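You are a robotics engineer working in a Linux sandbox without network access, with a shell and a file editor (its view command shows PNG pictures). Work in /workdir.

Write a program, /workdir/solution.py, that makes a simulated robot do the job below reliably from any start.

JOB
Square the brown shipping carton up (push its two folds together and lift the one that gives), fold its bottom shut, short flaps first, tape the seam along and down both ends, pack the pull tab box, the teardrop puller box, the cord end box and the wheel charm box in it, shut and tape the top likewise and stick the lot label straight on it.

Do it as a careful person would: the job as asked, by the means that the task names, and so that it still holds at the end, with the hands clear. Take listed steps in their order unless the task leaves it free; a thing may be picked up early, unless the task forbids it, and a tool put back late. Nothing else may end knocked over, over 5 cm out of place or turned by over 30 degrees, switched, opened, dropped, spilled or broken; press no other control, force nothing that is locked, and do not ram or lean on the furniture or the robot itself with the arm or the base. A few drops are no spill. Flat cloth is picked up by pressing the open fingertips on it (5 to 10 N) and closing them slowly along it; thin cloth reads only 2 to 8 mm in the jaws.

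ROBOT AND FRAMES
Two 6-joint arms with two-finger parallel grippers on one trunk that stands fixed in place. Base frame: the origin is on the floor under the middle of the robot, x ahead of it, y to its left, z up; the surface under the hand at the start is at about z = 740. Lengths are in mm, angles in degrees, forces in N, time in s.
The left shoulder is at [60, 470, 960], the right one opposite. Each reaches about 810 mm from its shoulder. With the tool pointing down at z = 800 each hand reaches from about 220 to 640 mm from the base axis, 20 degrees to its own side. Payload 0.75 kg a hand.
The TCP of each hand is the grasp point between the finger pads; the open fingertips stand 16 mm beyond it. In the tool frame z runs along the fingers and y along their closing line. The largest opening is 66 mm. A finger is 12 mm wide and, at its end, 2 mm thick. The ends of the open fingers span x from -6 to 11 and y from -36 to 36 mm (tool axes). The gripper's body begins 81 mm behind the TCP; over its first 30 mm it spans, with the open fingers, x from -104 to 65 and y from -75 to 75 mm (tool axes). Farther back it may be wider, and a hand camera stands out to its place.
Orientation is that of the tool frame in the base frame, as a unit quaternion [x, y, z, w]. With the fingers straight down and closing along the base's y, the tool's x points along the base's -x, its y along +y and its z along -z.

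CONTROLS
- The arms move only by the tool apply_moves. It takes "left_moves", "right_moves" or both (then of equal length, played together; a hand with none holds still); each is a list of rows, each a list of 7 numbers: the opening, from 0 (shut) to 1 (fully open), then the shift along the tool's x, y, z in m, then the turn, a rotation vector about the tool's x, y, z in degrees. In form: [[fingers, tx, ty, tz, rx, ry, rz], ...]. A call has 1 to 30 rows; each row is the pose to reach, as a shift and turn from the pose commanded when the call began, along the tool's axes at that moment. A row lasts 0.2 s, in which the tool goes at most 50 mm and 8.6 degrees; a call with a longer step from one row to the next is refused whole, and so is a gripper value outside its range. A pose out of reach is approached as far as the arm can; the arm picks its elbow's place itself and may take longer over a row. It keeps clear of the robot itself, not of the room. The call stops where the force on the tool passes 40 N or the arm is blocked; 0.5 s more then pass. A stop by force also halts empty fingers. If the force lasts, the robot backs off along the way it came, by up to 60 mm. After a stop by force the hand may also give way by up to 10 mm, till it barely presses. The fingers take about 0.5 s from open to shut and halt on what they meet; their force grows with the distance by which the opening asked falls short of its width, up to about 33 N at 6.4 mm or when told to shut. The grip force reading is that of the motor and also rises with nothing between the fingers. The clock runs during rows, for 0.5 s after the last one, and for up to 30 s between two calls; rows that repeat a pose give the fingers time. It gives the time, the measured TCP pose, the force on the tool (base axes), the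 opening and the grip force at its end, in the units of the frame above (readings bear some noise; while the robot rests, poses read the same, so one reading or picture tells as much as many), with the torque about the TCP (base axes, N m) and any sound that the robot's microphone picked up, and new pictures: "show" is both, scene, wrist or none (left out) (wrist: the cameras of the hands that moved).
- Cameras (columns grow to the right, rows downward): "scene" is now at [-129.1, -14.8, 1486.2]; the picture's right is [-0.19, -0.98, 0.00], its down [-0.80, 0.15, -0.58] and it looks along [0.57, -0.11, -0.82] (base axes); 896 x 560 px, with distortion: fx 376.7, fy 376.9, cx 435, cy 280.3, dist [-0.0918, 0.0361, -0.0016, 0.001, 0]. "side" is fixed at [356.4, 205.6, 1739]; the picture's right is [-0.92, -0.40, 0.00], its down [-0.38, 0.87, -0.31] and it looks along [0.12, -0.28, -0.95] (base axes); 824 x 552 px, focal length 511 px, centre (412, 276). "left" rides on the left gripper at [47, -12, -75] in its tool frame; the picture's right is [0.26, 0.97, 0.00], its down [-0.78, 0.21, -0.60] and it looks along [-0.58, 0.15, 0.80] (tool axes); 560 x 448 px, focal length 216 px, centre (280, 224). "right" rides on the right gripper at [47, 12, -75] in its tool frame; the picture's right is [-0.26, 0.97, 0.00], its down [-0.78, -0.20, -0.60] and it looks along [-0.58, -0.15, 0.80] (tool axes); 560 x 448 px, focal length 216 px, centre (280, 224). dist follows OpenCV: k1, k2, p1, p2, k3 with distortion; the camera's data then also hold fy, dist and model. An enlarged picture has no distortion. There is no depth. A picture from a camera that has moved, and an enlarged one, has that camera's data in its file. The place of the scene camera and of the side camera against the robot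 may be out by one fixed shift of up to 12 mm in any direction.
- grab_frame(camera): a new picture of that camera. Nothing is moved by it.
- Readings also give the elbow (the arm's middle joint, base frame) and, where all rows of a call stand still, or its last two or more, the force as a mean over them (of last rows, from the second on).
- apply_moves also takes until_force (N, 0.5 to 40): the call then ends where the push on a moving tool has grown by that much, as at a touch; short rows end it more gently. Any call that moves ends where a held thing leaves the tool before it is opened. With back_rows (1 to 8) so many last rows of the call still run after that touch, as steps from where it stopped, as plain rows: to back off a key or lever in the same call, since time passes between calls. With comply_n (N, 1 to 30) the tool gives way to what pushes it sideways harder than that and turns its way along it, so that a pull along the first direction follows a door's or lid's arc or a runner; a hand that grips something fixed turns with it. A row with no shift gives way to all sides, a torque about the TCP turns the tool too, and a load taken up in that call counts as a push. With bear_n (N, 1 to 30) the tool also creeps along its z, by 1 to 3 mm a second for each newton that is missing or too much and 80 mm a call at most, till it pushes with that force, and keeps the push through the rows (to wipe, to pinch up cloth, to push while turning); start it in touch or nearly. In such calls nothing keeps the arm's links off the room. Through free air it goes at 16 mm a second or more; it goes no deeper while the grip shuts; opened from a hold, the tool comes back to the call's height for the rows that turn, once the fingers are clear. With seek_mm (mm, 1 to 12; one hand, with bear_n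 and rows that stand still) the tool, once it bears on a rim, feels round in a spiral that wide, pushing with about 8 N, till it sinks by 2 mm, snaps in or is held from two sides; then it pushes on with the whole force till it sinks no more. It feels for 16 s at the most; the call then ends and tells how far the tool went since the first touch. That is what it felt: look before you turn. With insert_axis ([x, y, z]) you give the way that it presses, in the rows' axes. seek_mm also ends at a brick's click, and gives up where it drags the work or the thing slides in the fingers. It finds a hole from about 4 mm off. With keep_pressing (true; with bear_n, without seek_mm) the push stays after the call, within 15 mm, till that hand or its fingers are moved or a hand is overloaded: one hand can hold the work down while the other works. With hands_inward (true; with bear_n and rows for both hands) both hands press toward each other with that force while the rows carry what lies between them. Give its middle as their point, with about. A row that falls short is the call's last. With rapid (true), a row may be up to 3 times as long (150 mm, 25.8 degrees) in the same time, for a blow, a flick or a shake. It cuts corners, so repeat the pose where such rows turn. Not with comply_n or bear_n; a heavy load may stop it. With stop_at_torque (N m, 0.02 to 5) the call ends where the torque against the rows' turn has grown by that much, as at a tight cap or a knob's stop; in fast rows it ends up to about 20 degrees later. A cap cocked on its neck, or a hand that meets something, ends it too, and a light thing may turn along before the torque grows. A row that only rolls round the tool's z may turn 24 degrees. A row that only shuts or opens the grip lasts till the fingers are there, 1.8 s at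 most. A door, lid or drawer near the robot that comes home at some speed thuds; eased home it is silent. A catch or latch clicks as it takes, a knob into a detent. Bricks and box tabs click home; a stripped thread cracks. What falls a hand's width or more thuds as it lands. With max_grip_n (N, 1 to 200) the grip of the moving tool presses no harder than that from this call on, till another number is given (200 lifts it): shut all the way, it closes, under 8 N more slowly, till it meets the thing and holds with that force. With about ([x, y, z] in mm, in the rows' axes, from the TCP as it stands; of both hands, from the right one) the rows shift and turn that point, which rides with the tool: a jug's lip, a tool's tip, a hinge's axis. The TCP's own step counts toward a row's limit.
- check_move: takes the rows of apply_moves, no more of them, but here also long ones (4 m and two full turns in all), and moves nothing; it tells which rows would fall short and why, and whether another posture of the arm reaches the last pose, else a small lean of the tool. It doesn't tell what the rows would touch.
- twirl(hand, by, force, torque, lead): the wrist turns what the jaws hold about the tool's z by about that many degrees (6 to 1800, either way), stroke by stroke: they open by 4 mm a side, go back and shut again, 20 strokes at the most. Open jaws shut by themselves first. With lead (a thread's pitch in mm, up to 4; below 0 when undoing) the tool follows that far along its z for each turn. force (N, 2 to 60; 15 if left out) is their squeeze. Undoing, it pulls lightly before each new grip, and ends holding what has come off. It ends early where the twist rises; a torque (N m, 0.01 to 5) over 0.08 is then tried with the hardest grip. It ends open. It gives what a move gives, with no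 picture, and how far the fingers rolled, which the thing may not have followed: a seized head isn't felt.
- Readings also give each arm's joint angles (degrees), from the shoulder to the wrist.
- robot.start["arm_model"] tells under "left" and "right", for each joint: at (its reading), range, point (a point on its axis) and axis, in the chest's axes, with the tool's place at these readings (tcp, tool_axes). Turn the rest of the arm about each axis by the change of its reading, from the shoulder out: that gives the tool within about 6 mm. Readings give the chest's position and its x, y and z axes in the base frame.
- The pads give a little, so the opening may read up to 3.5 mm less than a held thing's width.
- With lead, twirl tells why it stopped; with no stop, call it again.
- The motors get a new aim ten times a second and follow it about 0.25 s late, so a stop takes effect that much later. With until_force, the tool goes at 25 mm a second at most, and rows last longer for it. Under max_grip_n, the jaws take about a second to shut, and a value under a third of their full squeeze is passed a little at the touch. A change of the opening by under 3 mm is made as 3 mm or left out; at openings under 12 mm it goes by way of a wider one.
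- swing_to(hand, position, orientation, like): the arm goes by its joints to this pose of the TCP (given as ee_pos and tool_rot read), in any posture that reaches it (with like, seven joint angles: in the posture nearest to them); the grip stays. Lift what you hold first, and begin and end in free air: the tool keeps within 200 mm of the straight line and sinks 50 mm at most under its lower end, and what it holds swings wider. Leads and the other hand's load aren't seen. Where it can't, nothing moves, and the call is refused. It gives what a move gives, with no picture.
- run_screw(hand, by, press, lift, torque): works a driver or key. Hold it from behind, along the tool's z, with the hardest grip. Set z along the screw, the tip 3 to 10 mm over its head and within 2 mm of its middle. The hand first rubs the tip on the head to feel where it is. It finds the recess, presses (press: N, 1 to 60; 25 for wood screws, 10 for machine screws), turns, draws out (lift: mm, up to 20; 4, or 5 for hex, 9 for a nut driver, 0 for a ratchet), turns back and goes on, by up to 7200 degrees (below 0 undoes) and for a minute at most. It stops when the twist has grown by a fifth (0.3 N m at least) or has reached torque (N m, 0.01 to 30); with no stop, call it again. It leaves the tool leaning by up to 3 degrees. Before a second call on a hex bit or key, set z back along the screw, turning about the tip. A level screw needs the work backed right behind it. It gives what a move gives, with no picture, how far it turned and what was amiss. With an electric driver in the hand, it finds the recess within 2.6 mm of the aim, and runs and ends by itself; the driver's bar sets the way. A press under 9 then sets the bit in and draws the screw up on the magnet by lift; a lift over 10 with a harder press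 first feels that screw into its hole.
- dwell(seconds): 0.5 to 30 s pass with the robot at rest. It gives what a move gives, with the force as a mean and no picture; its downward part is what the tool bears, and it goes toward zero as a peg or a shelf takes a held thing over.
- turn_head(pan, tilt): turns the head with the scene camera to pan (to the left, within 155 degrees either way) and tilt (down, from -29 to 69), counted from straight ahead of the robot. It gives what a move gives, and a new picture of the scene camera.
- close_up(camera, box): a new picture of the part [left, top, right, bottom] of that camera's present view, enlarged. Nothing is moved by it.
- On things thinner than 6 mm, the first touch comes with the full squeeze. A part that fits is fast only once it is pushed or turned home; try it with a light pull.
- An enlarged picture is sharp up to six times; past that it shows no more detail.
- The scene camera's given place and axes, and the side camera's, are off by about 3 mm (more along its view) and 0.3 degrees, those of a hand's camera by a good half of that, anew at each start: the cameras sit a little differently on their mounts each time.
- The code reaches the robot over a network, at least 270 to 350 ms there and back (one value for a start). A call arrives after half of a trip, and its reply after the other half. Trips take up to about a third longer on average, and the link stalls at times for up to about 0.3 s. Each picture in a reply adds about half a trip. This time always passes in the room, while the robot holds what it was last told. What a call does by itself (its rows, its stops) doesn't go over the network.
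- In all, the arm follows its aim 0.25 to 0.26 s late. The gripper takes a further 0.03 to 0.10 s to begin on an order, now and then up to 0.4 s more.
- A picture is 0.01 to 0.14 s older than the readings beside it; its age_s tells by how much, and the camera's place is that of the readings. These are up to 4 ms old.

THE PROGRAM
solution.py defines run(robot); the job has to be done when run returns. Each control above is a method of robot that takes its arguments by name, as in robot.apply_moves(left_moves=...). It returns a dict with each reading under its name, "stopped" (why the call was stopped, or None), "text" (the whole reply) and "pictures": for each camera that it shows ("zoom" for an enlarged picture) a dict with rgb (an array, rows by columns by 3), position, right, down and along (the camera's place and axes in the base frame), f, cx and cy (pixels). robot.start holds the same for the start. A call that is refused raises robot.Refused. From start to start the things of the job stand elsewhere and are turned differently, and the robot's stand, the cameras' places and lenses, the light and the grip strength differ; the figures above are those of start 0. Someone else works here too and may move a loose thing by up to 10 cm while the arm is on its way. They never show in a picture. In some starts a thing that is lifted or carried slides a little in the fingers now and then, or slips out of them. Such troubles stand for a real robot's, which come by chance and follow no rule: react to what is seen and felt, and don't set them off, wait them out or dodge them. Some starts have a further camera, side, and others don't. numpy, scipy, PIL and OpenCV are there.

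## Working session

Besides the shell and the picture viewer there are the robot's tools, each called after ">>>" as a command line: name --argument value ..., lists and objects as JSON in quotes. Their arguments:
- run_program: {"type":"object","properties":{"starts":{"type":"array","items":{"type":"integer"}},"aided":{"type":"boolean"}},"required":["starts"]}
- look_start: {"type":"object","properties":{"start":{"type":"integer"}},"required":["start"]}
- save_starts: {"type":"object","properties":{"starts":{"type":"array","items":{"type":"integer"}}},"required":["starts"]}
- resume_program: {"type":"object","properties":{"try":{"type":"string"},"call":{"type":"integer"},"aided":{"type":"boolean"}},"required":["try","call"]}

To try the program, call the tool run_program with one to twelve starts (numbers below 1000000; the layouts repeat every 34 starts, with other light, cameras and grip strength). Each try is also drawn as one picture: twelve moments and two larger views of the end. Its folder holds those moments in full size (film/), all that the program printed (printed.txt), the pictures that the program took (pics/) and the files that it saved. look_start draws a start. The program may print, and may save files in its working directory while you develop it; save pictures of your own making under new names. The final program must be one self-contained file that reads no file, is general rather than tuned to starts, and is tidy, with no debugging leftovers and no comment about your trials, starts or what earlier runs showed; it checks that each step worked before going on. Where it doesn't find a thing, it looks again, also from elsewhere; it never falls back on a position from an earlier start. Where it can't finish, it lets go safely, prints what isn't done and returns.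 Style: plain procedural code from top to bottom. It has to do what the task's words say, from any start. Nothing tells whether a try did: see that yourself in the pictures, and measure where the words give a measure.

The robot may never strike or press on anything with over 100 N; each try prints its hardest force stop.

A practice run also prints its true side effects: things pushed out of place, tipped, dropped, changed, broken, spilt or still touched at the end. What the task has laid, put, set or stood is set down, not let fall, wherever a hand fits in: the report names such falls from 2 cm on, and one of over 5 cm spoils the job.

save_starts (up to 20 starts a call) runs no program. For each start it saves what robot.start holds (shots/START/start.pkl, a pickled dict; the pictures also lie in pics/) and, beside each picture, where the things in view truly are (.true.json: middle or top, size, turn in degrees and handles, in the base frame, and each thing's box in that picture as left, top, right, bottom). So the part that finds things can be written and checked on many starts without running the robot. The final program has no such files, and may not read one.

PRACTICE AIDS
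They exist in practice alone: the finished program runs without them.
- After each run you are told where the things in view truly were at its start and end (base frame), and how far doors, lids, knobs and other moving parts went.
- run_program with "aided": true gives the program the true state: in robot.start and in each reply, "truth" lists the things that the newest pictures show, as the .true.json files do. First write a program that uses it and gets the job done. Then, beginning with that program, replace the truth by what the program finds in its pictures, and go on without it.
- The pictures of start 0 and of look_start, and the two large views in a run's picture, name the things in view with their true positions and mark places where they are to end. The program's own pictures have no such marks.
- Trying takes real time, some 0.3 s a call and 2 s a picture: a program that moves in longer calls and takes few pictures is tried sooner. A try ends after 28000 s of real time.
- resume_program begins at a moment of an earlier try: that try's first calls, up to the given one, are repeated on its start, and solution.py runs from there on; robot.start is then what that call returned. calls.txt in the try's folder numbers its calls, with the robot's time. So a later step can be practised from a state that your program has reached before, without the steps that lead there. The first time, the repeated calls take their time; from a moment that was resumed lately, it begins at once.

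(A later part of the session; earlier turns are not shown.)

```bash
cd /workdir; cat dev/steps.py
```

```text
# ---------------------------------------------------------------- folding

HALF_LENGTH = 114
FLAPS = {'left': ((-70.5, 70.5), (108, 112)), 'right': ((-70.5, 70.5), (-112, -108)),
         'near': ((-77.5, -73.5), (-107.5, 107.5)), 'far': ((73.5, 77.5), (-107.5, 107.5))}
BOTTOM, TOP = 909, 836
TIP = vec(2.5, 0, 16)
PAD = vec(2.5, 0, 6)
SLACK = np.zeros(3)
SHUT_JAWS = [to(g=0), to(), to(), to()]
carton = {}


def stand_at(pose):
    """Notes where the carton stands: s runs along its seam to the left, c across it away from the robot."""
    c, s, _ = rz(pose[2]).T
    carton.update(pose=vec(pose), centre=vec(pose[0], pose[1], 0), yaw=pose[2], s=s, c=c)
    return s, c


def standing(shape):
    """The standing carton and its upright flaps: shape is its pose and the angle by which it is out of square."""
    top = carton['top']
    body = np.vstack([block((-77.5, 77.5), (-107.5, 107.5), (741, top - 1)), block((-70.5, 70.5), (-112, 112), (741, top - 1)),
                      block((-77.5, 77.5), (-111, 111), (top - 92, top - 4))])
    parts = [body] + [block(*FLAPS[name], (top - 4, top + 72)) for name in FLAPS if name not in carton['bent']]
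    return [at(shape, part + np.outer(part[:, 0], [0, sind(shape[3]), 0])) for part in parts]


def locate():
    """Looks where the standing carton is now."""
    directions = stand_at(see_carton(standing, [40, 40, 15, 4], np.r_[carton['pose'], 0])[:3])
    check('located')
    return directions


def on(s, c, z):
    return carton['centre'] + s * carton['s'] + c * carton['c'] + z * UP


def leaning(toward, by, closing):
    """Tool orientation for fingers that point down and, by that angle, toward a level direction."""
    return axes(toward * sind(by) - UP * cosd(by), closing)


def short_flap_arc(end, hinge, angle, off=0):
    """The place for a fingertip that pushes a short flap (end: 1 left, -1 right) which stands at that angle."""
    r = 62 - angle / 6
    return on(end * (111 - r * sind(angle) + (7 + off) * cosd(angle)), 0, hinge + r * cosd(angle) + (7 + off) * sind(angle))


def pinch_flap(name, pinch):
    """Pinches a flap with the right hand, trying also to either side of where it should stand. Gives its angle."""
    for angle in (carton['bent'].get(name, 0) + off for off in (0, 25, -25)):
        go('right', [to(*pinch(angle, 45), .65), to(*pinch(angle, 20)), to(*pinch(angle))] + SHUT_JAWS)
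        if arm['right']['width'] > .8:
            return angle
        go('right', [to(g=.65), to(), to(*pinch(angle, 45))])
    raise Trouble(f'the {name} flap was not gripped')


def bend_right_flap(goal):
    """Bends the right flap in a pinch, which does not shear the carton, and draws the carton to the goal by it."""
    def pinch(angle, back=0):
        Q, R = rot(-carton['c'] * angle), leaning(carton['c'], 25, carton['s'])
        return on(-111, -10, carton['top'] - 6) + Q @ (67 * UP - back * R[:, 2]), Q @ R

    arm['right']['contact'] = PAD
    go('right', via('right', *pinch(0, 55), .65))
    locate()
    go('right', [to(*pinch(a)) for a in [*range(pinch_flap('right', pinch) + 8, 40, 8), 40, 32, 24]], turn=4)
    was, way, carton['bent']['right'] = carton['pose'], [], 15
    for f in (.25, .5, .75, 1):
        stand_at(between(was, goal, f))
        way.append(to(*pinch(22)))
    go('right', way + [to(), to(g=.35), to(), to(*pinch(22, 45))], step=15, turn=4)
    check('creased')


def fold_short_flaps():
    """Creases the right flap until it stays down, and leaves the left hand holding the left one down."""
    s, c, hinge, bent = carton['s'], carton['c'], carton['top'] - 6, carton['bent']
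    arm['right']['contact'] = arm['left']['contact'] = TIP
    move(via('left', on(175, 0, hinge + 70), leaning(-s, 28, c), 1), via('right', on(-150, 0, hinge + 120), leaning(s, 50, -c), 1))
    s, c = locate()
    if bent['right'] < 50:
        move([to(on(135, 0, hinge - 5)), to(on(120, 0, hinge - 5))],
             [to(short_flap_arc(-1, hinge, 10, 25)), to(short_flap_arc(-1, hinge, 18, 4))], step=20)
        pushes = [(a, 3 * cosd(a) * s) for a in (30, 45, 60, 75, 90)]
        move([to(push=-f / 2) for a, f in pushes],
             [to(short_flap_arc(-1, hinge, a), push=f - 4 * sind(a) * UP) for a, f in pushes] + [to()], step=8)
        check('pushed')
        move([to(push=SLACK), to(aim('left') + 15 * s)], [to(short_flap_arc(-1, hinge, 70, 10), push=SLACK), to(on(-100, 0, hinge + 85))])
        bent['right'] = 50
    move([to(g=0), to(short_flap_arc(1, hinge, 0, 10) + 20 * c)], [to(on(-100, 0, hinge + 85)), to(R=leaning(c, 10, s))])
    for along in (-100, -106, -94):
        s, c = locate()
        go('right', to(on(along, 0, hinge + 60)))
        settle('right', within=2)
        go('right', [to(on(along, 0, hinge + 20)), to(on(along + 3, 0, hinge - 23)), to()], step=12)
        note('straddle', lag('right'))
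        if lag('right')[2] > -14:
            break
        go('right', [to(on(along, 0, hinge + 20)), to(on(along, 0, hinge + 85))], step=20)
    else:
        raise Trouble('the right flap could not be creased')
    go('right', [to(on(-109, 0, hinge - 23), g=14 / 66), to(), to()], step=12)
    check('straddled')
    go('right', [to(g=.5), to(on(-88, 0, hinge - 20), g=.8)], step=8)
    pushes = [(a, 4 * cosd(a) * s) for a in (0, 15, 30, 45, 60, 75, 92)]
    move([to(short_flap_arc(1, hinge, a) + 20 * c, push=-f - 3 * sind(a) * UP) for a, f in pushes] + [to()],
         [to(push=f) for a, f in pushes], step=8)
    check('left pushed')
    bent['left'] = 50
    require(np.linalg.norm(lag('left')) < 20, 'the left flap did not fold')
    go('right', [to(on(-92, 0, hinge - 20), g=1, push=SLACK), to(), to(on(-92, 0, hinge + 95))], step=20)
    check('shorts')


def gapes():
    """Tells whether the hole between the short flaps shows, as it does unless the long ones lie flat."""
    if DRY: return False
    far, near = (vec([on(s, side * c, carton['top']) for s in range(-32, -4, 3) for c in range(10, 52, 3)]) for side in (1, -1))
    view = look('scene', np.vstack([far, near]))
    dark = sample(view, view['light'], far) < .6 * np.median(sample(view, view['light'], near))
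    note('gapes', 100 * np.median(sample(view, view['light'], far)) / np.median(sample(view, view['light'], near)), 100 * sample(view, hue(view, 'card'), far).mean())
    return np.mean(dark | ~sample(view, hue(view, 'card'), far)) > .4


def hold_shut():
    """Presses both long flaps flat under the left fingertips."""
    s, c, top = carton['s'], carton['c'], carton['top']
    if np.linalg.norm(aim('left') - on(75, 0, top + 15)) > 30:
        arm['left']['contact'] = TIP
        go('left', to(vec(*aim('left')[:2], max(aim('left')[2], top + 85))))
        go('left', via('left', on(75, 0, top + 85), leaning(-s, 28, c), 1) + [to(on(75, 0, top + 28), push=-4 * UP)], step=20)
    x, y, z = aim('left')
    go('left', [to((x, y, min(z, top + 16)), g=.7 if z > top + 16 else None, push=-8 * UP),
                to((x, y, top + 4), g=.5, push=-15 * UP), to()], step=5)
    check('shut')
    locate()
    require(abs(point('left')[2] - top - 2) < 11 and not gapes(), 'the flaps do not lie flat')


def fold_long_flaps():
    """Creases the long flaps in a pinch and hands one after the other over to the left fingers, which hold them shut."""
    hinge, bent = carton['top'] - 2, carton['bent']
    arm['right']['contact'], arm['left']['contact'] = PAD, TIP

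    def pinch(side, angle, back=0):
        Q, R = rot(-side * carton['s'] * angle), leaning(carton['s'], 58, side * carton['c'])
        return on(-94, side * 75.5, hinge) + Q @ (63 * UP - back * R[:, 2]), Q @ R

    near, far = partial(pinch, -1), partial(pinch, 1)
    go('right', via('right', on(-150, -76, hinge + 125), near(0)[1], .65))
    s, c = locate()
    go('right', [to(*near(a)) for a in [*range(pinch_flap('near', near) + 8, 48, 8), 48]], turn=4)
    check('near 48')
    require(np.linalg.norm(lag('right')) < 18, 'the near flap did not fold')
    bent['near'] = 38
    off_flap = [to(on(100, 20, hinge + 28), push=SLACK), to(on(165, 0, hinge + 85))]
    go('left', off_flap if arm['left']['push'].any() else via('left', on(165, 0, hinge + 85), leaning(-s, 28, c), 0))
    go('right', [to(*near(a)) for a in (56, 64, 72, 78, 78, 68)], turn=4.5)
    go('left', [to(on(80, -36, hinge + 70), leaning(-s, 28, c)), to(on(75, -36, hinge + 35)), to()], step=20)
    settle('left', within=2.5, tries=2)
    go('right', [to(*near(60)), to(*near(53)), to(g=.3), to(), to(*near(52, 55))], turn=4.5)
    check('near')
    go('right', [to(aim('right') - 15 * s + 40 * UP)])
    go('right', via('right', on(-145, 60, hinge + 110), far(0)[1], .65))
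    s, c = locate()
    go('right', [to(*far(a)) for a in [*range(pinch_flap('far', far) + 8, 72, 8), 72]], turn=4)
    check('far')
    bent['far'] = 35
    require(np.linalg.norm(lag('right')) < 18, 'the far flap did not fold')
    go('left', [to(on(75, 36 * (g - 1), hinge + 37), g=g) for g in (.2, .4, .6, .8, 1)] + [to(), to(on(75, 0, hinge + 28), push=-4 * UP)], step=12)
    check('both')
    go('right', [to(*far(62), .35), to(), to(aim('right') - 45 * s + 8 * UP), to(aim('right') - 100 * s + 50 * UP)], step=15)
    check('out')
    hold_shut()


def shut_flaps(goal):
    """Folds the flaps that are still to be folded, the short ones first."""
    if 'right' not in carton['bent']:
        bend_right_flap(goal)
    if 'near' not in carton['bent']:
        fold_short_flaps()
    fold_long_flaps()


# ---------------------------------------------------------------- taping

GRIP_ON_GUN, ROLLER_ON_GUN = vec(-40, -18.3, 774), vec(141.5, -50.5, 769)
GUN_RIM = disc(37.5, 9, 53.5, [TABLE])
MIDDLE = vec(2.5, 0, 0)
gun = {}


def in_hand(points, slip):
    """Points of the gun in the right tool's frame, when the gun has slipped by this shift and turn in the jaws."""
    return (points - GRIP_ON_GUN) @ DOWN @ rot(slip[3:]).T + MIDDLE + slip[:3]


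def see_gun_in_hand():
    """Looks how the gun has slipped in the right hand, and gives the distance by which that moves its roller."""
    a = arm['right']

    def parts_at(slip):
        return [in_hand(part, slip) @ a['facing'].T + a['at'] for part in (GUN_HUB, GUN_HANDLE)]

    guesses = [vec(0, 0, 0, 0, pivot, 0) for pivot in (-10, 0, 12, 24, 36)]
    view = look('right', parts_at(np.zeros(6))[0], 90)
    view['light'][cover(view, [block((-150, -25), (27, 120), (-24, -14)) @ a['facing'].T + a['at']])] = 0
    edge = rim(view, hue(view, 'pink'), [part for guess in guesses for part in parts_at(guess)])
    require(len(edge) > 60, 'the tape gun is not in the hand as it should be')
    found = [fit(lambda x: gaps(view, edge, parts_at(x)), guess, [6, .7, 2, 1, 20, 1]) for guess in guesses]
    gun['slip'] = max(found, key=lambda slip: (abs(slip[4]) < 50) * np.sum(np.abs(gaps(view, edge, parts_at(slip))) < 1.5))
    noteview('gun', view, hue(view, 'pink'), parts_at(gun['slip']), gun['slip'], np.mean(np.abs(gaps(view, edge, parts_at(gun['slip']))) < 1.5))
    gun_report()
    return np.linalg.norm(in_hand(ROLLER_ON_GUN, gun['slip']) - in_hand(ROLLER_ON_GUN, np.zeros(6)))


def gun_leaning(by):
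    """Tool orientation in which the gun's handle leads along the seam, raised by that angle."""
    return axes(carton['c'], UP * cosd(by) - carton['s'] * sind(by)) @ rot(gun['slip'][3:]).T


def grip_gun():
    """Grips the gun's handle next to the roll and gives the gun's pose."""
    a = arm['right']
    a['contact'], gun['slip'] = MIDDLE, np.zeros(6)
    pose = hover('tape gun', 'right', lambda pose: (at(pose, GRIP_ON_GUN) + 70 * UP, rz(pose[2]) @ DOWN))
    grip = at(pose, GRIP_ON_GUN)
    go('right', to(grip + 28 * UP, rz(pose[2]) @ DOWN))
    settle('right')
    go('right', [to(grip)] + SHUT_JAWS, step=10)
    if not 18 < a['width'] < 26:
        raise Trouble('the tape gun was not gripped')
    a.update(holds='tape gun', load=2.6, load_at=vec(-70, 25, 0))
    return pose


def gun_raised(pose, f, lift=0):
    """The way point at which the gun from that pose is rolled onto its rim, f of the way to where it can be lifted."""
    turn = rz(between(pose[2], 30, f)) @ rx(-62 * f)
    height = TABLE + lift - ((GUN_RIM - GRIP_ON_GUN) @ turn.T)[:, 2].min()
    return to(vec(*between(at(pose, GRIP_ON_GUN)[:2], (385, -490), f), height), turn @ DOWN @ rot(gun['slip'][3:]).T)


def gun_aloft():
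    return to(vec(450, -420, 1020), rz(75) @ ry(45) @ rx(-78) @ DOWN)


def gun_over(x):
    """The way point at which the hand carries the gun over the seam, clear of the carton."""
    return to(on(x, 0, carton['top'] + 222), axes(carton['c'] + .08 * UP, UP * cosd(66) - carton['s'] * sind(66)), push=SLACK)


def move_gun(place):
    """Moves the gun to that place, barely off the table, unless it lies there already."""
    if moved(find('tape gun'), place) > 25:
        pose = grip_gun()
        go('right', [gun_raised(pose, 0, 12), gun_raised(place, 0, 12)], step=15)
        put_gun_down(place)
        rest('right')
        require(moved(find('tape gun'), place) < 25, 'the tape gun is not in its place')


def take_gun():
    """Flat, the gun would pivot in the jaws; so it is rolled onto its rim before it is lifted."""
    pose = grip_gun()
    go('right', [gun_raised(pose, f) for f in np.linspace(.125, 1, 8)], step=15, turn=4)
    gun_report()
    go('right', [gun_raised(pose, 1, 60), gun_aloft()], step=20, turn=5)
    require(see_gun_in_hand() < 35, 'the tape gun slipped in the hand')


def put_gun_down(pose):
    a = arm['right']
    a['contact'] = MIDDLE
    if aim('right')[2] > 900:
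        x = (aim('right') - carton['centre']) @ carton['s']
        if x > -250:
            go('right', [gun_over(min(x, 200)), gun_over(-172)], step=25, turn=5)
        go('right', gun_aloft(), step=25, turn=5)
        see_gun_in_hand()
        a['contact'] = in_hand(GRIP_ON_GUN, gun['slip'])
        go('right', gun_raised(pose, 1, 60), step=25, turn=5)
    if a['R'][2, 2] > -.8:
        go('right', [gun_raised(pose, f) for f in np.linspace(1, .125, 8)], step=12, turn=4)
    go('right', [gun_raised(pose, 0), to()], step=8, turn=4)
    a.update(holds=None, load=0.0)
    go('right', [to(), to(g=.8), to(), to(), to(aim('right') + 60 * UP), to(aim('right') + 180 * UP)])
    seen['tape gun'] = pose


def pry(angle):
    """Reckons with the gun as turned by that angle between the jaws, which a push across it pries apart."""
    gun['slip'][5] = angle
    arm['right']['contact'] = in_hand(ROLLER_ON_GUN, gun['slip'])


def tape_wall(end, lean, heights):
    """Rolls along an end wall (1 left, -1 right), turning the hand toward it until the roller presses hard enough."""
    way, stuck = -end * carton['s'], False
    for z in heights:
        for _ in range(9):
            go('right', [to(on(end * 123, 0, carton['top'] + z), gun_leaning(lean), push=5.5 * way), to()], step=5, turn=2.5)
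            stuck |= heard('rip')
            missing = -lag('right') @ way / give('right', way) - (.3 if z == heights[0] else 1.1)
            check(f'wall{z}'); note('   F', 5.5 + lag('right') @ way / give('right', way), 'w', arm['right']['width'], 'pry', gun['slip'][5])
            if missing < 0 or arm['right']['width'] > 27.5:
                break
            pry(gun['slip'][5] + end * np.clip(4 * missing, 2, 5))
    require(stuck, 'the tape did not stick on an end wall')


def tape_seam():
    """Rolls one strip up the right end, along the seam and down the left end, and cuts it."""
    if not arm['left']['push'].any():
        hold_shut()
    s, c = locate()
    top = carton['top']

    def roll(x, lean, force):
        return to(on(x, 0, top + 12), gun_leaning(lean), push=force * (.12 * s - UP))

    go('right', gun_over(-172), step=25, turn=5)
    require(see_gun_in_hand() < 45, 'the tape gun slipped in the hand')
    pry(0)
    go('right', [to(on(-152, 0, top - 25), gun_leaning(92)), to(on(-140, 0, top - 54))], step=20)
    settle('right')
    check('gun')
    move(to(push=-3 * s - 15 * UP), to(on(-126, 0, top - 50)), step=5)
    tape_wall(-1, 92, (-46, -30, -14, 2))
    pry(0)
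    move(to(push=-15 * UP), [to(on(-124, 0, top + 14), gun_leaning(92), push=SLACK), to(on(-108, 0, top + 21)), to(on(-98, 0, top + 18))], step=5, turn=3)
    check('over')
    go('right', [to(on(-96, 0, top + 12)), roll(-92, 90, 5.5), to()], step=5)
    check('edge')
    go('right', roll(0, 90, 5.5), step=10)
    require(heard('rip'), 'the tape did not stick on the seam')
    away = unit(.62 * s + .78 * c)
    go('left', [to(push=SLACK), to(on(85, 15, top + 30)), to(on(66, 58, top + 30), leaning(-away, 50, np.cross(away, UP)), .45),
                to(on(62, 55, top + 4)), to(push=-12 * UP)], step=15)
    check('half')
    for x, lean, force in ((60, 62, 5), (92, 46, 4.7), (112, 44, 4.5), (132, 44, 2)):
        go('right', roll(x, lean, force), step=8, turn=4)
        check(f's{x}')
    go('right', [to(on(138, 0, top + 6), gun_leaning(42), push=SLACK), to(on(136, 0, top - 8), gun_leaning(36))], step=5)
    check('beyond')
    move(to(push=3 * s - 12 * UP), to(on(126, 0, top - 10)), step=2)
    tape_wall(1, 34, (-12, -30, -52))
    for lean in (45, 52, 58, 65, 72):
        go('right', [to(R=gun_leaning(lean)), to()], turn=3)
        check('cut')
        if heard('snap'):
            break
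    pry(0)
    move(to(push=-12 * UP), [to(on(126, 0, top - 52), gun_leaning(lean), push=SLACK), to(on(150, 0, top - 35), gun_leaning(65)),
                            to(on(150, -10, top + 50), gun_leaning(75))], step=15, turn=4)
    go('left', [to(push=SLACK), to(aim('left') + 40 * UP + 30 * away), to(on(200, 150, top + 100))])
    check('taped')


def tape_up(home):
    """Tapes the shut carton, sets the gun down at home and looks at the seam."""
    take_gun()
    tape_seam()
    put_gun_down(home)
    rest(*HANDS)
    locate()
    if not DRY: snap('scene', f"taped{carton['top']}", on(0, 0, carton['top']), 400)
    seam = vec([on(x, y, carton['top']) for x in range(-102, 103, 4) for y in (-8, 8)])
    view = look('scene', seam)
    if DRY: return
    note('seam', 100 * sample(view, hue(view, 'orange'), seam).mean())
    require(sample(view, hue(view, 'orange'), seam).mean() > .95, 'the tape does not cover the seam')


# ---------------------------------------------------------------- carrying the carton

def clasp(pose, z, roll, gap=0, squeeze=0):
    """Way points at which the open fingertips of both hands point at the carton's end walls."""
    s, c = stand_at(pose)
    lean = 90 - 12 * cosd(roll)
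    return [to(on(end * (HALF_LENGTH + gap), 0, z), rot(-s * roll) @ leaning(-end * s, lean, -end * c), 1, -end * squeeze * s)
            for end in (1, -1)]


def both(legs, **options):
    return move(*map(list, zip(*legs)), **options)


def take_carton(z, roll, squeeze):
    locate()
    pose = carton['pose']
    for h in HANDS:
        arm[h]['contact'] = TIP
    move(*[via(h, *way[:3]) for h, way in zip(HANDS, clasp(pose, 970, roll, 50))])
    both([clasp(pose, z + 30, roll, 25), clasp(pose, z, roll, 14)])
    settle(*HANDS, within=2, tries=2)
    both([clasp(pose, z, roll, 1)] + [clasp(pose, z, roll, 1, squeeze)] * 2, step=6)
    check('clasped')
    return pose


def leave_carton(pose, z, roll, squeeze):
    both([clasp(pose, z - 4, roll, 1, squeeze)] * 2, step=5)
    check('down')
    both([clasp(pose, z - 2, roll, 1), clasp(pose, z + 2, roll, 15)], step=6)
    both([clasp(pose, z + 40, roll, 30), clasp(pose, 980, roll, 50)])


def turn_over(goal):
    """Lifts the carton between both hands, rolls it half a turn and sets it down at the goal."""
    start = take_carton(828, -15, 5)
    both([clasp(start, 880, -15, 1, 5)] + [clasp(between(start, goal, f), 900, -15, 1, 5) for f in (1 / 3, 2 / 3, 1)], step=15, turn=4)
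    check('lifted')
    both([clasp(goal, 900, roll, 1, 5) for roll in (30, 75, 120, 165)], turn=6)
    check('rolled')
    both([clasp(goal, 835, 165, 1, 5)], step=12)
    leave_carton(goal, 821, 165, 5)
    carton.update(top=TOP, bent={})
    rest(*HANDS)
    locate()


def shift_carton(goal):
    """Carries the upright carton to the goal, barely off the table."""
    start = take_carton(821, 160, 7)
    both([clasp(between(start, goal, f), 829, 160, 1, 7) for f in (0, 1 / 3, 2 / 3, 1)], step=12, turn=3)
    leave_carton(goal, 821, 160, 7)
    locate()


# ---------------------------------------------------------------- packing and labelling

# For each box in turn: its place along the seam, the level that it stands on, and the tilt that keeps the hand off the flaps.
PACKING = (70, 748, 22), (0, 744, 0), (70, 782, 22), (0, 778, 0)


def in_carton(name):
    """Looks into the carton with the left hand's camera for a box."""
    arm['left']['contact'] = TIP
    go('left', to(vec(*aim('left')[:2], max(aim('left')[2], 955))))
    go('left', via('left', on(25, -45, 965), rz(carton['yaw']) @ ry(-20) @ DOWN, 1) + [to()])
    inside = at(carton['pose'], block((-72, 72), (-107, 107), (TABLE + 8, TOP)))
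    view = look('left', inside, 0)
    keepview('packed' + name[0], view)
    if BOXES[name]:
        return (hue(view, BOXES[name]) & cover(view, [inside])).sum() > 600 * (view['f'] / 280) ** 2
    return any(spot_rectangle(view, (90, 52), z, carton['pose'], 80, range(0, 180, 4)) is not None for z in (816, 780))


def pack_box(name, s, floor, tilt):
    if name not in seen and in_carton(name):
        return
    park_box(name)
    take_box(name, 20, 195)
    del seen[name]
    locate()
    place = shifted(carton['pose'], 0, s)
    put_box(place, floor, 955, 20, 20, tilt)
    box_report('packed', name, place)
    require(in_carton(name), f'the {name} is not in the carton')


def label_grip(ahead):
    return axes(ahead * cosd(24) - UP * sind(24), -UP)


def take_label():
    """Pinches the label's free end and peels it off the feeder."""
    def grip(pose, back, up):
        return at(pose, [-51 - back, 0, LABEL_LEVEL + up]), label_grip(rz(pose[2])[:, 0])

    arm['left']['contact'] = PAD
    pose = hover('label', 'left', lambda pose: grip(pose, 76, 70), .6)
    go('left', to(*grip(pose, 41, 10)))
    settle('left')
    go('left', to(*grip(pose, 0, 0)), step=8)
    settle('left')
    go('left', SHUT_JAWS)
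    arm['left']['holds'] = 'label'
    go('left', [to(*grip(pose, back, up)) for back, up in ((0, 10), (15, 25), (30, 50), (50, 90), (50, 120))], step=6)
    label_report('peeled')


def stick_label():
    """Lays the label along the far flap, free end first, and dabs it down."""
    s, c = locate()
    arm['right']['contact'] = TIP
    move(via('left', on(40, 32, TOP + 95), label_grip(-s)), via('right', on(-130, 10, TOP + 110), leaning(s, 35, -c), .7))
    settle('left')
    label_report('above')
    go('left', [to(on(x, 32, TOP + z)) for x, z in ((31, 72), (33, 60), (37, 45), (41, 30), (44, 18), (46, 12), (46, 12))], step=5)
    label_report('laid')

    def dab(x):
        go('right', [to(on(x, 32, TOP + 14), push=SLACK), to(on(x, 32, TOP + 1)), to(push=-5 * UP), to(), to(push=SLACK), to(on(x, 32, TOP + 14))], step=7)

    go('right', to(on(-48, 32, TOP + 40)))
    dab(-46)
    go('right', [to(on(-20, 32, TOP + 14)), to(on(-20, 32, TOP + 1)), to(push=-5 * UP), to()], step=7)
    arm['left']['holds'] = None
    go('left', [to(aim('left') + 4 * UP, g=.2), to(), to(), to(aim('left') + 40 * s + 8 * UP)], step=5)
    go('left', to(on(200, 80, TOP + 100)))
    go('right', [to(push=SLACK), to(aim('right') + 14 * UP)], step=7)
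    for x in (3, 26, 48):
        dab(x)
    label_report('stuck')
    rest(*HANDS)


def label_carton():
    """Moves the carton where the feeder leaves room, labels it and looks at the label."""
    if apart(outline(carton['pose'], (-78, 78), (-114, 114)), outline(seen['label'], (-200, -50), (-72, 0))) < 0:
        shift_carton(vec(site['taping'][0], min(seen['label'][1] - 198, -110), 6))
        rest('right')
    take_label()
    stick_label()
    locate()
    if DRY: return
    place = shifted(carton['pose'], 32, 0) + [0, 0, 90]
    found = spot_rectangle(look('scene', square(place, 110), 50), (114, 76), TOP, place, 30, place[2] + np.arange(-20, 21, 4))
    note('label', place, found)
    require(found is not None, 'the label is not on the carton')
    require(abs(found[2] - place[2]) < 6, 'the label is not straight')


# ---------------------------------------------------------------- the job

def let_go(hands):
    """Sets down what these hands hold, ends their pushing, and draws them back and up."""
    for h in hands:
        a = arm[h]
        try:
            if a['holds'] == 'tape gun':
                put_gun_down(seen['tape gun'])
            elif a['holds']:
                feel({h: -UP}, reach=250)
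        except (Trouble, bot.Refused) as trouble:
            print(f'The {a["holds"]} could not be set down gently, as {trouble}.')
        a.update(holds=None, load=0.0)
    for _ in range(3):
        ways = {}
        for h in hands:
            a = arm[h]
            back = aim(h) - 45 * a['R'][:, 2] + 10 * UP
            opening = min(1, a['width'] / 66 + .2) if a['width'] > .5 else None
            ways[h] = [to(push=SLACK), to(), to(g=opening), to(), to(), to(back), to(vec(*back[:2], max(back[2], 1000)))]
            if aim(h)[2] > 1000:
                ways[h] = ways[h][:5]
        try:
            move(**ways, step=20, max_grip_n=200)
            break
        except (Trouble, bot.Refused) as trouble:
            print(f'The hands were held up, as {trouble}.')
    for h in hands:
        restart(h)


def attempt(step, *arguments, hands=HANDS, tries=3):
    """Runs a step; where it goes wrong, these hands let go and it is run again."""
    for left in reversed(range(tries)):
        try:
            return step(*arguments)
        except (Trouble, bot.Refused) as trouble:
            if not left:
                raise
            print(f'Trying again, as {trouble}.')
            let_go(hands)
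```

```bash
cd /workdir; cat dev/prep.py; cat dev/m2.py
```

```text
# ---------------------------------------------------------------- making room

PLATE_FRONT, PLATE_TOP = 185, 846
HAND_BODY = np.vstack([block((-22, 30), (-75, 75), (-108, -81)), block([65], (-24, 24), (-95, -73)), block([-104], (-22, 22), (-140, -100))])
OPEN_FINGERS = np.vstack([block((-3 - .33 * d, 8 + .27 * d), (-35 - .35 * d, 35 + .35 * d), [16 - d]) for d in range(0, 80, 10)])
LIP_PLACES, HOOK_X, SQUARE = (0, 25, 50), -35, 85.5


def outline(pose, xs, ys):
    """A rectangle on the table, by its corners in order."""
    return at(pose, [(xs[0], ys[0], 0), (xs[1], ys[0], 0), (xs[1], ys[1], 0), (xs[0], ys[1], 0)])[:, :2]


def apart(a, b):
    """The gap between two such rectangles; below zero they overlap."""
    gaps_found = []
    for one, other in ((a, b), (b, a)):
        normal = (np.roll(one, -1, 0) - one)[:, ::-1] * [1, -1]
        normal /= np.linalg.norm(normal, axis=1, keepdims=True)
        gaps_found.append(((other @ normal.T).min(0) - (one * normal).sum(1)).max())
    return max(gaps_found)


def feeder_outline():
    return outline(seen['label'], (-58, 88), (-61, 61))


def gun_outlines():
    return [outline(seen['tape gun'], *sides) for sides in (((-16, 92), (-30, 48)), ((-1, 77), (-45, 63)), ((-154, 0), (-31, -6)),
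                                                           ((-35, 155), (-64, 25)))]


def hook(pose, angle, out=0):
    """Place and orientation for the right finger that holds the right fold up while the walls stand at that angle."""
    fold = vec(HOOK_X, -110 - 150 * cosd(angle) - 4 * sind(angle), 744 + 150 * sind(angle) - 4 * cosd(angle))
    under, slope = np.interp(angle, [2, 25], [4, 14]), max(angle, 54)
    return (at(pose, fold + under * vec(0, cosd(slope), -sind(slope)) - out * vec(0, sind(slope), cosd(slope))),
            rz(pose[2]) @ rx(np.interp(angle, [60, 150], [30, 50])) @ DOWN)


def lip_hold(pose, x, y, z):
    """Place and orientation for the shut left fingers, leaning back so that the upper layer can rise past them."""
    return at(pose, [x, y, z]), rz(pose[2]) @ ry(-48) @ rx(-8) @ rz(-82) @ DOWN


def far_things():
    """Points of whatever stands behind the flat carton, told by its sharp edges."""
    x, y = seen['label'][:2]
    view = look('scene', block((x, x + 200), (y - 550, y), [TABLE]), 0)
    dy, dx = np.gradient(overhead(view, cv2.GaussianBlur(np.log(view['light']), (0, 0), 1.5), (x + 230, y - 320, 0), TABLE, 220, 2), 2)
    points = np.argwhere(np.hypot(dx, dy)[:, :90] > .025)[::5, ::-1] * 2.0 + [x + 10, y - 540]
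    known = [outline(seen['flat carton'], (-140, 145), (-280, 130)), outline(seen['tape gun'], (-160, 240), (-140, 80))]
    return vec([(x + 200, y)] + [p for p in points if all(cv2.pointPolygonTest(k.astype(np.float32), tuple(p), False) < 0 for k in known)])


def room_round(pose, ys):
    """The gap between the carton, reaching that far to its right and left, and the other things."""
    beyond = (site['behind'] - pose[:2]) @ rz(pose[2])[:2, :2]
    return min(np.maximum(beyond[:, 0] - 122, beyond[:, 1] - ys[1] - 30).min(),
               *[apart(outline(pose, (-122, 122), ys), thing) for thing in site['things']])


def lip_room(pose, y):
    return min(hand_room('left', *lip_hold(pose, -129, y, 746)), hand_room('left', *lip_hold(pose, -112, y, 744)))


def squaring_room(pose):
    """The least room, in mm, that the arms, the table and the other things leave for squaring the carton at a pose."""
    return min(max(lip_room(pose, y) - y / 5 for y in LIP_PLACES), room_round(pose, (-262, 198)),
               555 - np.linalg.norm(at(pose, [HOOK_X, -170, 1000]) - arm['right']['shoulder']),
               at(pose, [(-125, -265, 0), (HOOK_X - 30, -373, 0)])[:, 0].min() - PLATE_FRONT,
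               at(pose, [(-140, 50, 0), (-125, 0, 0), (HOOK_X - 10, -275, 0)])[:, 0].min() - site['front'],
               *[apart(outline(pose, (HOOK_X - 25, HOOK_X + 25), (-360, -260)), thing) for thing in site['things']])


def squaring_pose():
    """A pose with room for squaring, near to where the flat carton lies."""
    def merit(pose):
        return min(squaring_room(pose), 15) - np.linalg.norm((pose - seen['flat carton']) * [1, 1, 3]) / 30

    best = max([seen['flat carton'], *block(range(400, 540, 20), range(-280, 0, 20), range(-36, 10, 9))], key=merit)
    for step in (10, 5):
        best = max(best + block(*[(-step, 0, step)] * 3) * [1, 1, .45], key=merit)
    return best


def drag_flat_carton(goal):
    """Slides the flat carton to the goal under the right fingertips, which twist the farther the more they slip on it."""
    def press(place, z, push=(0, 0, 0)):
        return to(at(place, [0, -120, z]), rz(between(pose[2], place[2], twist)) @ DOWN, 1, push)

    def fits(pose, slack):
        return squaring_room(pose) > min(squaring_room(goal), 12) - slack

    def path(detour):
        middle = (pose + goal) / 2 + detour * [1, 1, (goal - pose)[2] / 100]
        return [between(a, b, f) for a, b in ((pose, middle), (middle, goal)) for f in (1 / 3, 2 / 3, 1)]

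    arm['right']['contact'] = TIP
    pose, twist = find('flat carton'), 1
    for _ in range(6):
        if fits(pose, 5):
            return
        way = path(max(block(*[range(-60, 61, 30)] * 3), key=lambda detour: sum(
            min(room_round(p, (-260, 110)), 6) for p in path(detour)) - np.linalg.norm(detour) / 20))
        go('right', via('right', *press(pose, 860)[:3]))
        if moved(pose, find('flat carton')) > 6:
            pose = seen['flat carton']
            continue
        go('right', press(pose, 765), step=25)
        go('right', [press(pose, 749), press(pose, 749, -5 * UP), to()], step=5)
        pulls = [3 * unit(at(b, [0, -120, 0]) - at(a, [0, -120, 0]) + UP) - 5 * UP for a, b in zip([pose] + way, way)]
        go('right', [press(p, 749, pull) for p, pull in zip(way, pulls)] + [to(), to(), to(push=-2 * UP)], step=8, turn=2.5)
        go('right', [press(goal, 753), press(goal, 765), press(goal, 900)], step=25)
        seen['flat carton'] = goal
        flat_report('dragged', goal)
        was, pose = pose, find('flat carton')
        turned = (pose[2] - was[2]) / (goal[2] - was[2]) if abs(goal[2] - was[2]) > 5 else 1
        twist = min(twist / np.clip(turned, .4, 1.5), 4, 80 / max(abs(goal[2] - pose[2]), 1))
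    require(fits(pose, 15), 'the flat carton could not be slid to a free place')


def survey():
    """Finds the things, moves the gun aside, and chooses where on the table to work."""
    site['front'], site['left'] = table_edges()
    for name in ('label', *BOXES):
        find(name)
    site['gun'] = find('tape gun')
    if site['gun'][1] > -505:
        attempt(move_gun, vec(site['gun'][0], -535, site['gun'][2]))
    site.update(things=gun_outlines() + [feeder_outline()], behind=far_things())
    site['squaring'], ahead = squaring_pose(), np.clip(site['front'] - 305, 0, 20)
    site.update(standing=vec(385 + ahead, -45, 0), taping=vec(378 + ahead, -98 + ahead / 2, 21),
                packing=vec(min(375 + ahead, seen['label'][0] - 192), 50, -2),
                work=[outline((0, 0, 0), (0, 900), (-400, 150)), outline((0, 0, 0), (0, 500), (-400, 228)),
                      outline(site['squaring'], (-130, 130), (0, 200))])
    note('site', site['squaring'], seen['flat carton'], site['front'], site['left'])


# ---------------------------------------------------------------- boxes

HEMMED_IN = 500


def box_outline(pose):
    return outline(pose, (-45, 45), (-26, 26))


def box_grip(pose, floor, lean, low, tilt=0):
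    """Place and orientation of fingertips that hold a box that low, leaning along it, with the box rocked on an edge by tilt."""
    edge = 26 * np.sign(tilt)
    return (at(pose, vec(0, -edge, floor) + rx(tilt) @ [15 - (lean - 20) * .8, edge, low]),
            rz(pose[2]) @ rx(tilt) @ ry(-lean) @ DOWN)


def hand_room(h, p, R):
    """The room, in mm, that a fingertip pose leaves to the robot's base plate and to the end of the arm's easy reach."""
    body = (HAND_BODY - TIP) @ R.T + p
    return min(np.maximum(body[:, 0] - PLATE_FRONT, body[:, 2] - PLATE_TOP).min(),
               570 - np.linalg.norm(p - 216 * R[:, 2] - arm[h]['shoulder']))


def strain(h, p, R):
    """How awkward a pose of the fingertips is for the arm; under 100 it is easy."""
    cramped = 8 * max(0, 10 - hand_room(h, p, R))
    if cramped > 300:
        return 1000
    p = p - R @ TIP
    q, miss = inverse(h, p, R, posture(h, p, R))
    return (cramped + 50 * miss + abs(q[5]) / 2 + abs(q[3]) / 4 + 5 * max(0, 30 - q[4])
            + 10 * max(0, abs(q[3]) - 150, abs(q[5]) - 150))


def finger_room(name, p, R, out):
    """The gap that the open fingers leave to the other boxes and the feeder on their way to a grip, which ends against out."""
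    way = [p, p + 18 * out] + [p + between(36 * out, -85 * R[:, 2], f) for f in (0, .25, .5, .75)]
    points = np.vstack([(OPEN_FINGERS - TIP) @ R.T + place for place in way])
    solids = [(seen[other], (45, 26, TABLE + BOX_HEIGHT)) for other in BOXES if other != name and other in seen]
    solids += [(seen['label'], (58, 39, LABEL_LEVEL + 2)), (shifted(seen['label'], 24, 0), (64, 61, LABEL_LEVEL + 2))]
    return min((np.abs((points - at(pose, [0, 0, 0])) @ rz(pose[2])) - reach).max(1).min() for pose, reach in solids)


def grip_place(pose, lean, low, tilt):
    """Place and orientation of the fingertips for picking a box off the table, and the direction that they come from."""
    p, R = box_grip(pose, TABLE, lean, low, tilt)
    return p + .45 * tilt * rz(pose[2])[:, 1], R, rz(pose[2]) @ rx(tilt) @ UP


def easiest_grip(name, pose, leans=(20,), tilts=(0,)):
    """How awkward the best grip on a box is, and that grip: the box's pose (maybe turned by half), lean and tilt."""
    grips = []
    for way in (pose, pose + [0, 0, 180]):
        for lean, tilt, _ in block(leans, tilts, [0]):
            room = min(finger_room(name, *grip_place(way, lean, 10, tilt)), apart(box_outline(pose), feeder_outline()) + 3)
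            cost = HEMMED_IN if room < 2 else strain('left', *box_grip(way, TABLE + 10, lean, 10, tilt)) + 12 * max(0, 7 - room)
            grips.append((cost + lean - 20 + 2.5 * abs(tilt), way, lean, tilt))
    return min(grips, key=lambda grip: grip[0])


def take_box(name, low, height, leans=(20,), tilts=(0,)):
    """Picks a box up by its long sides and lifts it by that height."""
    a = arm['left']
    a['contact'] = TIP
    grip = []

    def place_over(pose):
        cost, *grip[:] = easiest_grip(name, pose, leans, tilts)
        require(cost < HEMMED_IN, f'there is no room to grip the {name}')
        p, R = box_grip(grip[0], TABLE, grip[1], 10, grip[2])
        return p - 85 * R[:, 2], R

    pose = hover(name, 'left', place_over)
    was, lean, tilt = grip
    box_report('hover', name, was, pose)
    pose = vec(*pose[:2], was[2] + upper_side(pose[2] - was[2]))
    p, R, out = grip_place(pose, lean, low, tilt)
    go('left', to(p + (46 - low) * out, R))
    settle('left')
    go('left', [to(p)] + SHUT_JAWS + [to(), to()], step=10, max_grip_n=14)
    if not 46 < a['width'] < 56 + abs(tilt) / 4:
        raise Trouble(f'the {name} was not gripped')
    a['holds'] = name
    go('left', [to(p + 15 * UP), to(p + height * UP)], step=20)
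    box_report('lifted', name)


def put_box(pose, floor, clear, lean, low, tilt=0):
    """Sets the held box down there, from that height; tilted, it lands on one edge and rocks flat."""
    p, R = box_grip(pose, floor, lean, low, tilt)
    above, out = vec(p[0], p[1], clear), rz(pose[2]) @ rx(tilt) @ UP
    go('left', via('left', above, R))
    settle('left')
    box_report('above', arm['left']['holds'])
    go('left', [to(p + 18 * UP)], step=15)
    go('left', [to(p + UP), to()], step=5)
    arm['left']['holds'] = None
    go('left', [to(p + 2 * UP, g=.92), to(), to(), to(p + 25 * out), to(above + 9 * (out - UP))], step=20)
    go('left', to(g=1), max_grip_n=200)


def parking_room(pose, zones):
    return min(apart(box_outline(pose), zone) for zone in zones)


def neighbours(name):
    return [box_outline(seen[other]) for other in BOXES if other != name and other in seen] + [feeder_outline()]


def slide_box(name):
    """Slides a box that the open fingers can't get round to a freer place, under the shut fingertips."""
    def press(pose, z):
        outward = unit(np.r_[pose[:2] - arm['left']['shoulder'][:2], 0])
        return vec(*pose[:2], TABLE + BOX_HEIGHT + z), leaning(outward, 22, np.cross(UP, outward))

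    def merit(place):
        passing = min(parking_room(between(pose, place, f), others) for f in (.2, .4, .6, .8, 1))
        on_table = min(place[0] - max(site['front'] + 30, 280), site['left'] - 40 - place[1])
        return (min(parking_room(place, neighbours(name)), 35) + min(on_table, 0) - moved(pose, place) / 8
                - 100 * (passing < min(parking_room(pose, others), 5) - 1))

    arm['left']['contact'] = TIP
    pose = hover(name, 'left', lambda pose: (press(pose, 75)[0] - 20 * press(pose, 0)[1][:, 2], press(pose, 0)[1]))
    others = neighbours(name) + [outline(carton['pose'], (-80, 80), (-116, 116)) if carton else outline(seen['flat carton'], (-121, 121), (-261, 111))]
    place = max(pose + block(range(-70, 71, 10), range(-70, 71, 10), [0]), key=merit)
    pull = 2 * unit(np.r_[(place - pose)[:2], 1]) - 4 * UP
    go('left', [to(*press(pose, 55), 0), to(), to(), to(*press(pose, 12))], step=15)
    settle('left')
    go('left', [to(*press(pose, 0)), to(push=-4 * UP), to(), to(press(place, 0)[0], push=pull), to(), to(push=SLACK), to(press(place, 15)[0])], step=5)
    go('left', to(press(place, 90)[0]))
    seen[name] = place
    box_report('slid', name, place)


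def park_box(name):
    """Sees to it that a box stands on the left, clear of the work and easy to grip."""
    pose, leans, tilts = find(name), (20, 35), (0, -10, 10, -20, 20)
    if parking_room(pose, site['work']) > 0 and easiest_grip(name, pose)[0] < 170:
        return
    if easiest_grip(name, pose, leans, tilts)[0] >= HEMMED_IN:
        slide_box(name)
        pose = find(name)
    lean = easiest_grip(name, pose, leans, tilts)[2]
    for place in sorted(block(range(290, 620, 6), range(200, 480, 10), [90]), key=lambda place: place[0] + abs(place[1] - 290) / 3):
        corners = box_outline(place)
        if (corners[:, 0].min() > site['front'] + 5 and corners[:, 1].max() < site['left'] - 5 and parking_room(place, site['work']) > 5
                and parking_room(place, neighbours(name)) > 24 and easiest_grip(name, place, [lean])[0] < 150):
            break
    else:
        raise Trouble(f'there is no place for the {name}')
    passing = min(apart(outline(between(pose, place, f), (-50, 50), (-50, 50)), feeder_outline()) for f in (0, .2, .4, .6, .8))
    height = 62 if passing > 15 else 98
    take_box(name, 10, height, [lean], tilts)
    put_box(easiest_grip(name, place, [lean])[1], TABLE, TABLE + 12 + height, lean, 10)
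    seen[name] = place
    box_report('parked', name, place)
    go('left', to(vec(*aim('left')[:2], 860)))
    require(parking_room(find(name, 'left'), site['work']) > -5, f'the {name} is still in the way')


def park_boxes():
    """Parks the boxes, the freest and farthest left first."""
    waiting = list(BOXES)
    while waiting:
        name = max(waiting, key=lambda name: min(finger_room(name, *grip_place(seen[name], 20, 10, 0)), 8) + seen[name][1] / 100)
        attempt(park_box, name)
        waiting.remove(name)
    rest('left')


# ---------------------------------------------------------------- squaring

def tube(shape):
    """The opened carton on its side: shape is its pose and the angle of its end walls."""
    base = block((-120, 120), np.array([-1, 1]) * (111 + 3 * sind(shape[3])), [741])
    return [at(shape, np.vstack([base, base + [0, -150 * cosd(shape[3]), 4 + 152 * sind(shape[3])]]))]


def follow_tube():
    """Looks again at the lying carton, flat or opened, and gives its pose."""
    if seen['tube'][3] > 10:
        seen['tube'] = see_carton(tube, [15, 15, 8, 15], seen['tube'])
    else:
        pose = glance('flat carton', 'scene', seen['tube'][:3])
        require(pose is not None, 'the flat carton is not where it was')
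        seen['tube'] = np.r_[pose, 2]
    return seen['tube'][:3]


def hold_lip(pose, y):
    """Presses the left fingers on the narrow lip by which the carton's lower layer stands out."""
    go('left', to(*lip_hold(pose, -129, y + 15, 762)), step=20)
    go('left', to(*lip_hold(pose, -129, y + 15, 750)), step=5)
    require(feel({'left': -UP}, hold=2), 'the table was not felt')
    table, lift, ahead = point('left')[2], 6.5, rz(pose[2])[:, 0]
    for _ in range(4):
        go('left', [to(*lip_hold(pose, -129, y + 15, table + lift + 9), push=SLACK), to(), to(g=0), to(), to(*lip_hold(pose, -128, y, table + lift)), to()], step=5)
        settle('left')
        go('left', [to(*lip_hold(pose, -116, y, table + lift)), to(*lip_hold(pose, -113, y, table + lift - 3))], step=3)
        note('lip in', y, point('left')[2] - table)
        feel({'left': unit(.35 * ahead - UP)}, hold=5)
        height = point('left')[2] - table
        note('lip', table, lift, height)
        if 2 < height < 6:
            go('left', [to(push=2 * ahead - 10 * UP), to()])
            if lag('left')[2] < 3:
                return
        lift += -2 if height > 6 else 1
        leave_lip(ahead)
        pose = follow_tube()
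    raise Trouble('the lip of the carton was not felt')


def leave_lip(ahead):
    """Lifts the left fingers off the card; only then does it part them, in case the card's edge has got between them."""
    lip = point('left')
    go('left', [to(lip, push=SLACK), to(), to(lip + 12 * UP), to()], step=5)
    go('left', [to(g=.25), to(), to(), to(lip + 13 * UP - 12 * ahead), to(lip + 22 * UP - 14 * ahead)], step=5)


def hold_flap(pose, y):
    """Presses the left fingers on the lower flap, which the opened carton has laid bare."""
    go('left', [to(*lip_hold(pose, -130, y, 764)), to(*lip_hold(pose, -115, y, 757))], step=15)
    settle('left')
    require(feel({'left': -UP}, hold=5), "the carton's flap was not felt")
    go('left', [to(push=-9 * UP), to()])


def square_carton():
    """Holds the left fold's side down, pushes the right fold toward it and lifts that until the carton stays square."""
    if 'tube' in seen:
        rest(*HANDS)
        seen['tube'] = see_carton(tube, [30, 30, 15, 15], *[np.r_[seen['tube'][:3], angle] for angle in (3, 30, 55, 80)])
        seen['flat carton'] = seen['tube'][:3]
        if seen['tube'][3] > SQUARE:
            return
    if 'tube' not in seen or seen['tube'][3] <= 10:
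        drag_flat_carton(site['squaring'])
        seen['tube'] = np.r_[seen['flat carton'], 2]
    arm['left']['contact'], arm['right']['contact'] = vec(6, 2, 16), vec(2.5, -33, 16)
    pose, angle = seen['tube'][:3], seen['tube'][3]
    y = max(LIP_PLACES, key=lambda y: min(lip_room(pose, y), 18) - y / 8)
    fold, R = hook(pose, angle)
    beside = -22 * rz(pose[2])[:, 1]
    move(via('left', *lip_hold(pose, -135, y + 40, 850), 0), via('right', fold + beside + 105 * UP, R, 1))
    require(moved(pose, follow_tube()) < (15 if angle > 10 else 6), 'the carton was moved')
    (hold_lip if angle < 25 else hold_flap)(pose, y)
    pose, low, seat = follow_tube() if angle <= 10 else pose, 0, point('left')[2]
    ahead, across, _ = rz(pose[2]).T

    def sweep(start, end, push):
        angles = np.linspace(start, end, int(abs(end - start) / 5.5) + 2)
        go('right', [to(hook(pose, a)[0] + low, hook(pose, a)[1], push=push * across) for a in angles], step=10)

    if angle > 10:
        go('right', to(hook(pose, angle)[0] + beside), step=15)
    else:
        go('right', [to(at(pose, [HOOK_X, -272, 765]))], step=20)
        go('right', [to(at(pose, [HOOK_X, -272, 750]))], step=5)
        feel({'right': -UP}, hold=2)
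        low, angle = (point('right')[2] - TABLE) * UP, 45
        go('right', to(hook(pose, 2, -1)[0] + low, push=1.5 * across), step=3)
        sweep(5, 40, 1)
        flat_report('40')
        seen['tube'][3] = 40
        follow_tube()
        if seen['tube'][3] < 28:
            sweep(35, 5, 0)
            raise Trouble('the carton did not open')
    for _ in range(5):
        sweep(angle, 110, 1)
        note('seat', point('left')[2] - seat)
        if point('left')[2] > seat - 2:
            go('right', [to(hook(pose, a)[0] + low, hook(pose, a)[1], push=1.5 * across - down * UP)
                         for a, down in ((116, 1), (122, 2), (128, 4), (134, 7))] + [to()] * 10, step=10)
            flat_report('top')
            sweep(130, 110, 0)
        sweep(105, 70, 0)
        flat_report('rest')
        seen['tube'][3], angle = 86, 70
        pose = follow_tube()
        note('seat', point('left')[2] - seat)
        require(seen['tube'][3] < 100, 'the carton caught on the hand')
        if seen['tube'][3] > SQUARE:
            break
        require(point('left')[2] > seat - 2, 'the left fingers slipped off the carton')
    else:
        raise Trouble('the carton does not stay square')
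    leave_lip(ahead)
    move([to(lip_hold(pose, -150, y + 60, 900)[0])],
         [to(aim('right') - 25 * across + 25 * UP), to(aim('right') - 60 * across + 100 * UP)])
    rest('left')
    flat_report('left')


def stand_carton_up(goal):
    """Pinches the upper flap of the carton's bottom and stands the carton on its head at the goal."""
    def pinch(Q, middle, bend=0, back=0):
        R = ry(bend) @ axes([cosd(30), sind(30), 0], -UP)
        return middle + Q @ ([-46, 0, 76.5] + ry(bend) @ [-62, 0, 0] - back * R[:, 2]), Q @ R

    a = arm['right']
    a['contact'] = PAD
    shape = seen['tube'] = see_carton(tube, [40, 40, 20, 5], seen['tube'])
    lying, middle = rz(shape[2]), at(shape, [0, -75 * cosd(shape[3]), 818])
    p, R = pinch(lying, middle, 15, 45)
    go('right', via('right', p + 60 * UP, R, .8) + [to(p - 4 * UP)])
    if moved(shape, see_carton(tube, [30, 30, 15, 5], shape)) > 12:
        raise Trouble('the carton was moved')
    go('right', [to(pinch(lying, middle, 15)[0] - 8 * UP), to(g=.4), to(*pinch(lying, middle, 15), 0), to(), to(), to()], step=15)
    if a['width'] < .8:
        raise Trouble("the carton's flap was not gripped")
    a['holds'] = 'carton'
    go('right', to(*pinch(lying, middle + 25 * UP, 5)), step=10)
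    upright, halfway = rz(goal[2]) @ ry(90), vec(goal[0], middle[1], 862)
    turn = rotvec(upright @ lying.T)
    go('right', [to(*pinch(rot(turn * f) @ lying, between(middle, halfway, f) + (10 + 40 * sind(162 * f)) * UP)) for f in (.25, .5, .75, 1)]
       + [to(*pinch(upright, vec(*goal[:2], 880)))], step=25, turn=5)
    go('right', [to(*pinch(upright, vec(*goal[:2], 859))), to()], step=6)
    a['holds'] = None
    go('right', [to(g=.6), to(), to(), to(aim('right') - 55 * a['R'][:, 2])], step=15)
    stand_at(goal)
    carton.update(top=BOTTOM, bent={})
    rest('right')
    locate()


def job(robot):
    if 'STATES' in globals():
        resume(robot)
    else:
        MEM.update(side='side' in robot.start['pictures'], aided='truth' in robot.start)
        start_arms(robot)
        for h in HANDS:
            mount_eye(h, robot.start['pictures'][h])
            restart(h)
        rest(*HANDS)
        if not DRY:
            mount_eye('scene', bot.turn_head(pan=-7, tilt=52)['pictures']['scene'])
            calibrate()
        survey()
    if stage('park'):
        park_boxes()
    if stage('square'):
        attempt(square_carton)
    if stage('stand'):
        attempt(stand_carton_up, site['standing'])
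    for end, top in (('b', BOTTOM), ('t', TOP)):
        if top == TOP:
            if stage('flip'):
                turn_over(site['packing'])
            for name, place in zip(BOXES, PACKING):
                if stage('pack' + name[0]):
                    attempt(pack_box, name, *place)
            if stage('shift'):
                shift_carton(site['taping'])
        if stage('short' + end):
            attempt(shut_flaps, site['taping'] + (top == BOTTOM) * vec(4, -12, 0))
        if stage('gun' + end):
            attempt(tape_up, site['gun'] if top == TOP else seen['tape gun'], hands=['right'])
    if stage('home'):
        attempt(move_gun, site['gun'])
    if stage('label'):
        attempt(label_carton)
    if not DRY: snap('scene', 'end', on(0, 0, TOP), 400)
    note('ALL DONE')


def run(robot):
    try:
        job(robot)
    except Done:
        pass
    except Exception as trouble:
        import traceback
        builtins.print('TROUBLE', str(trouble)[:90], [f'{f.name}:{f.lineno}' for f in traceback.extract_tb(trouble.__traceback__)][2:6])
        print('TROUBLE', repr(trouble), [f'{f.name}:{f.lineno}' for f in traceback.extract_tb(trouble.__traceback__)])
        if DRY: raise
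```

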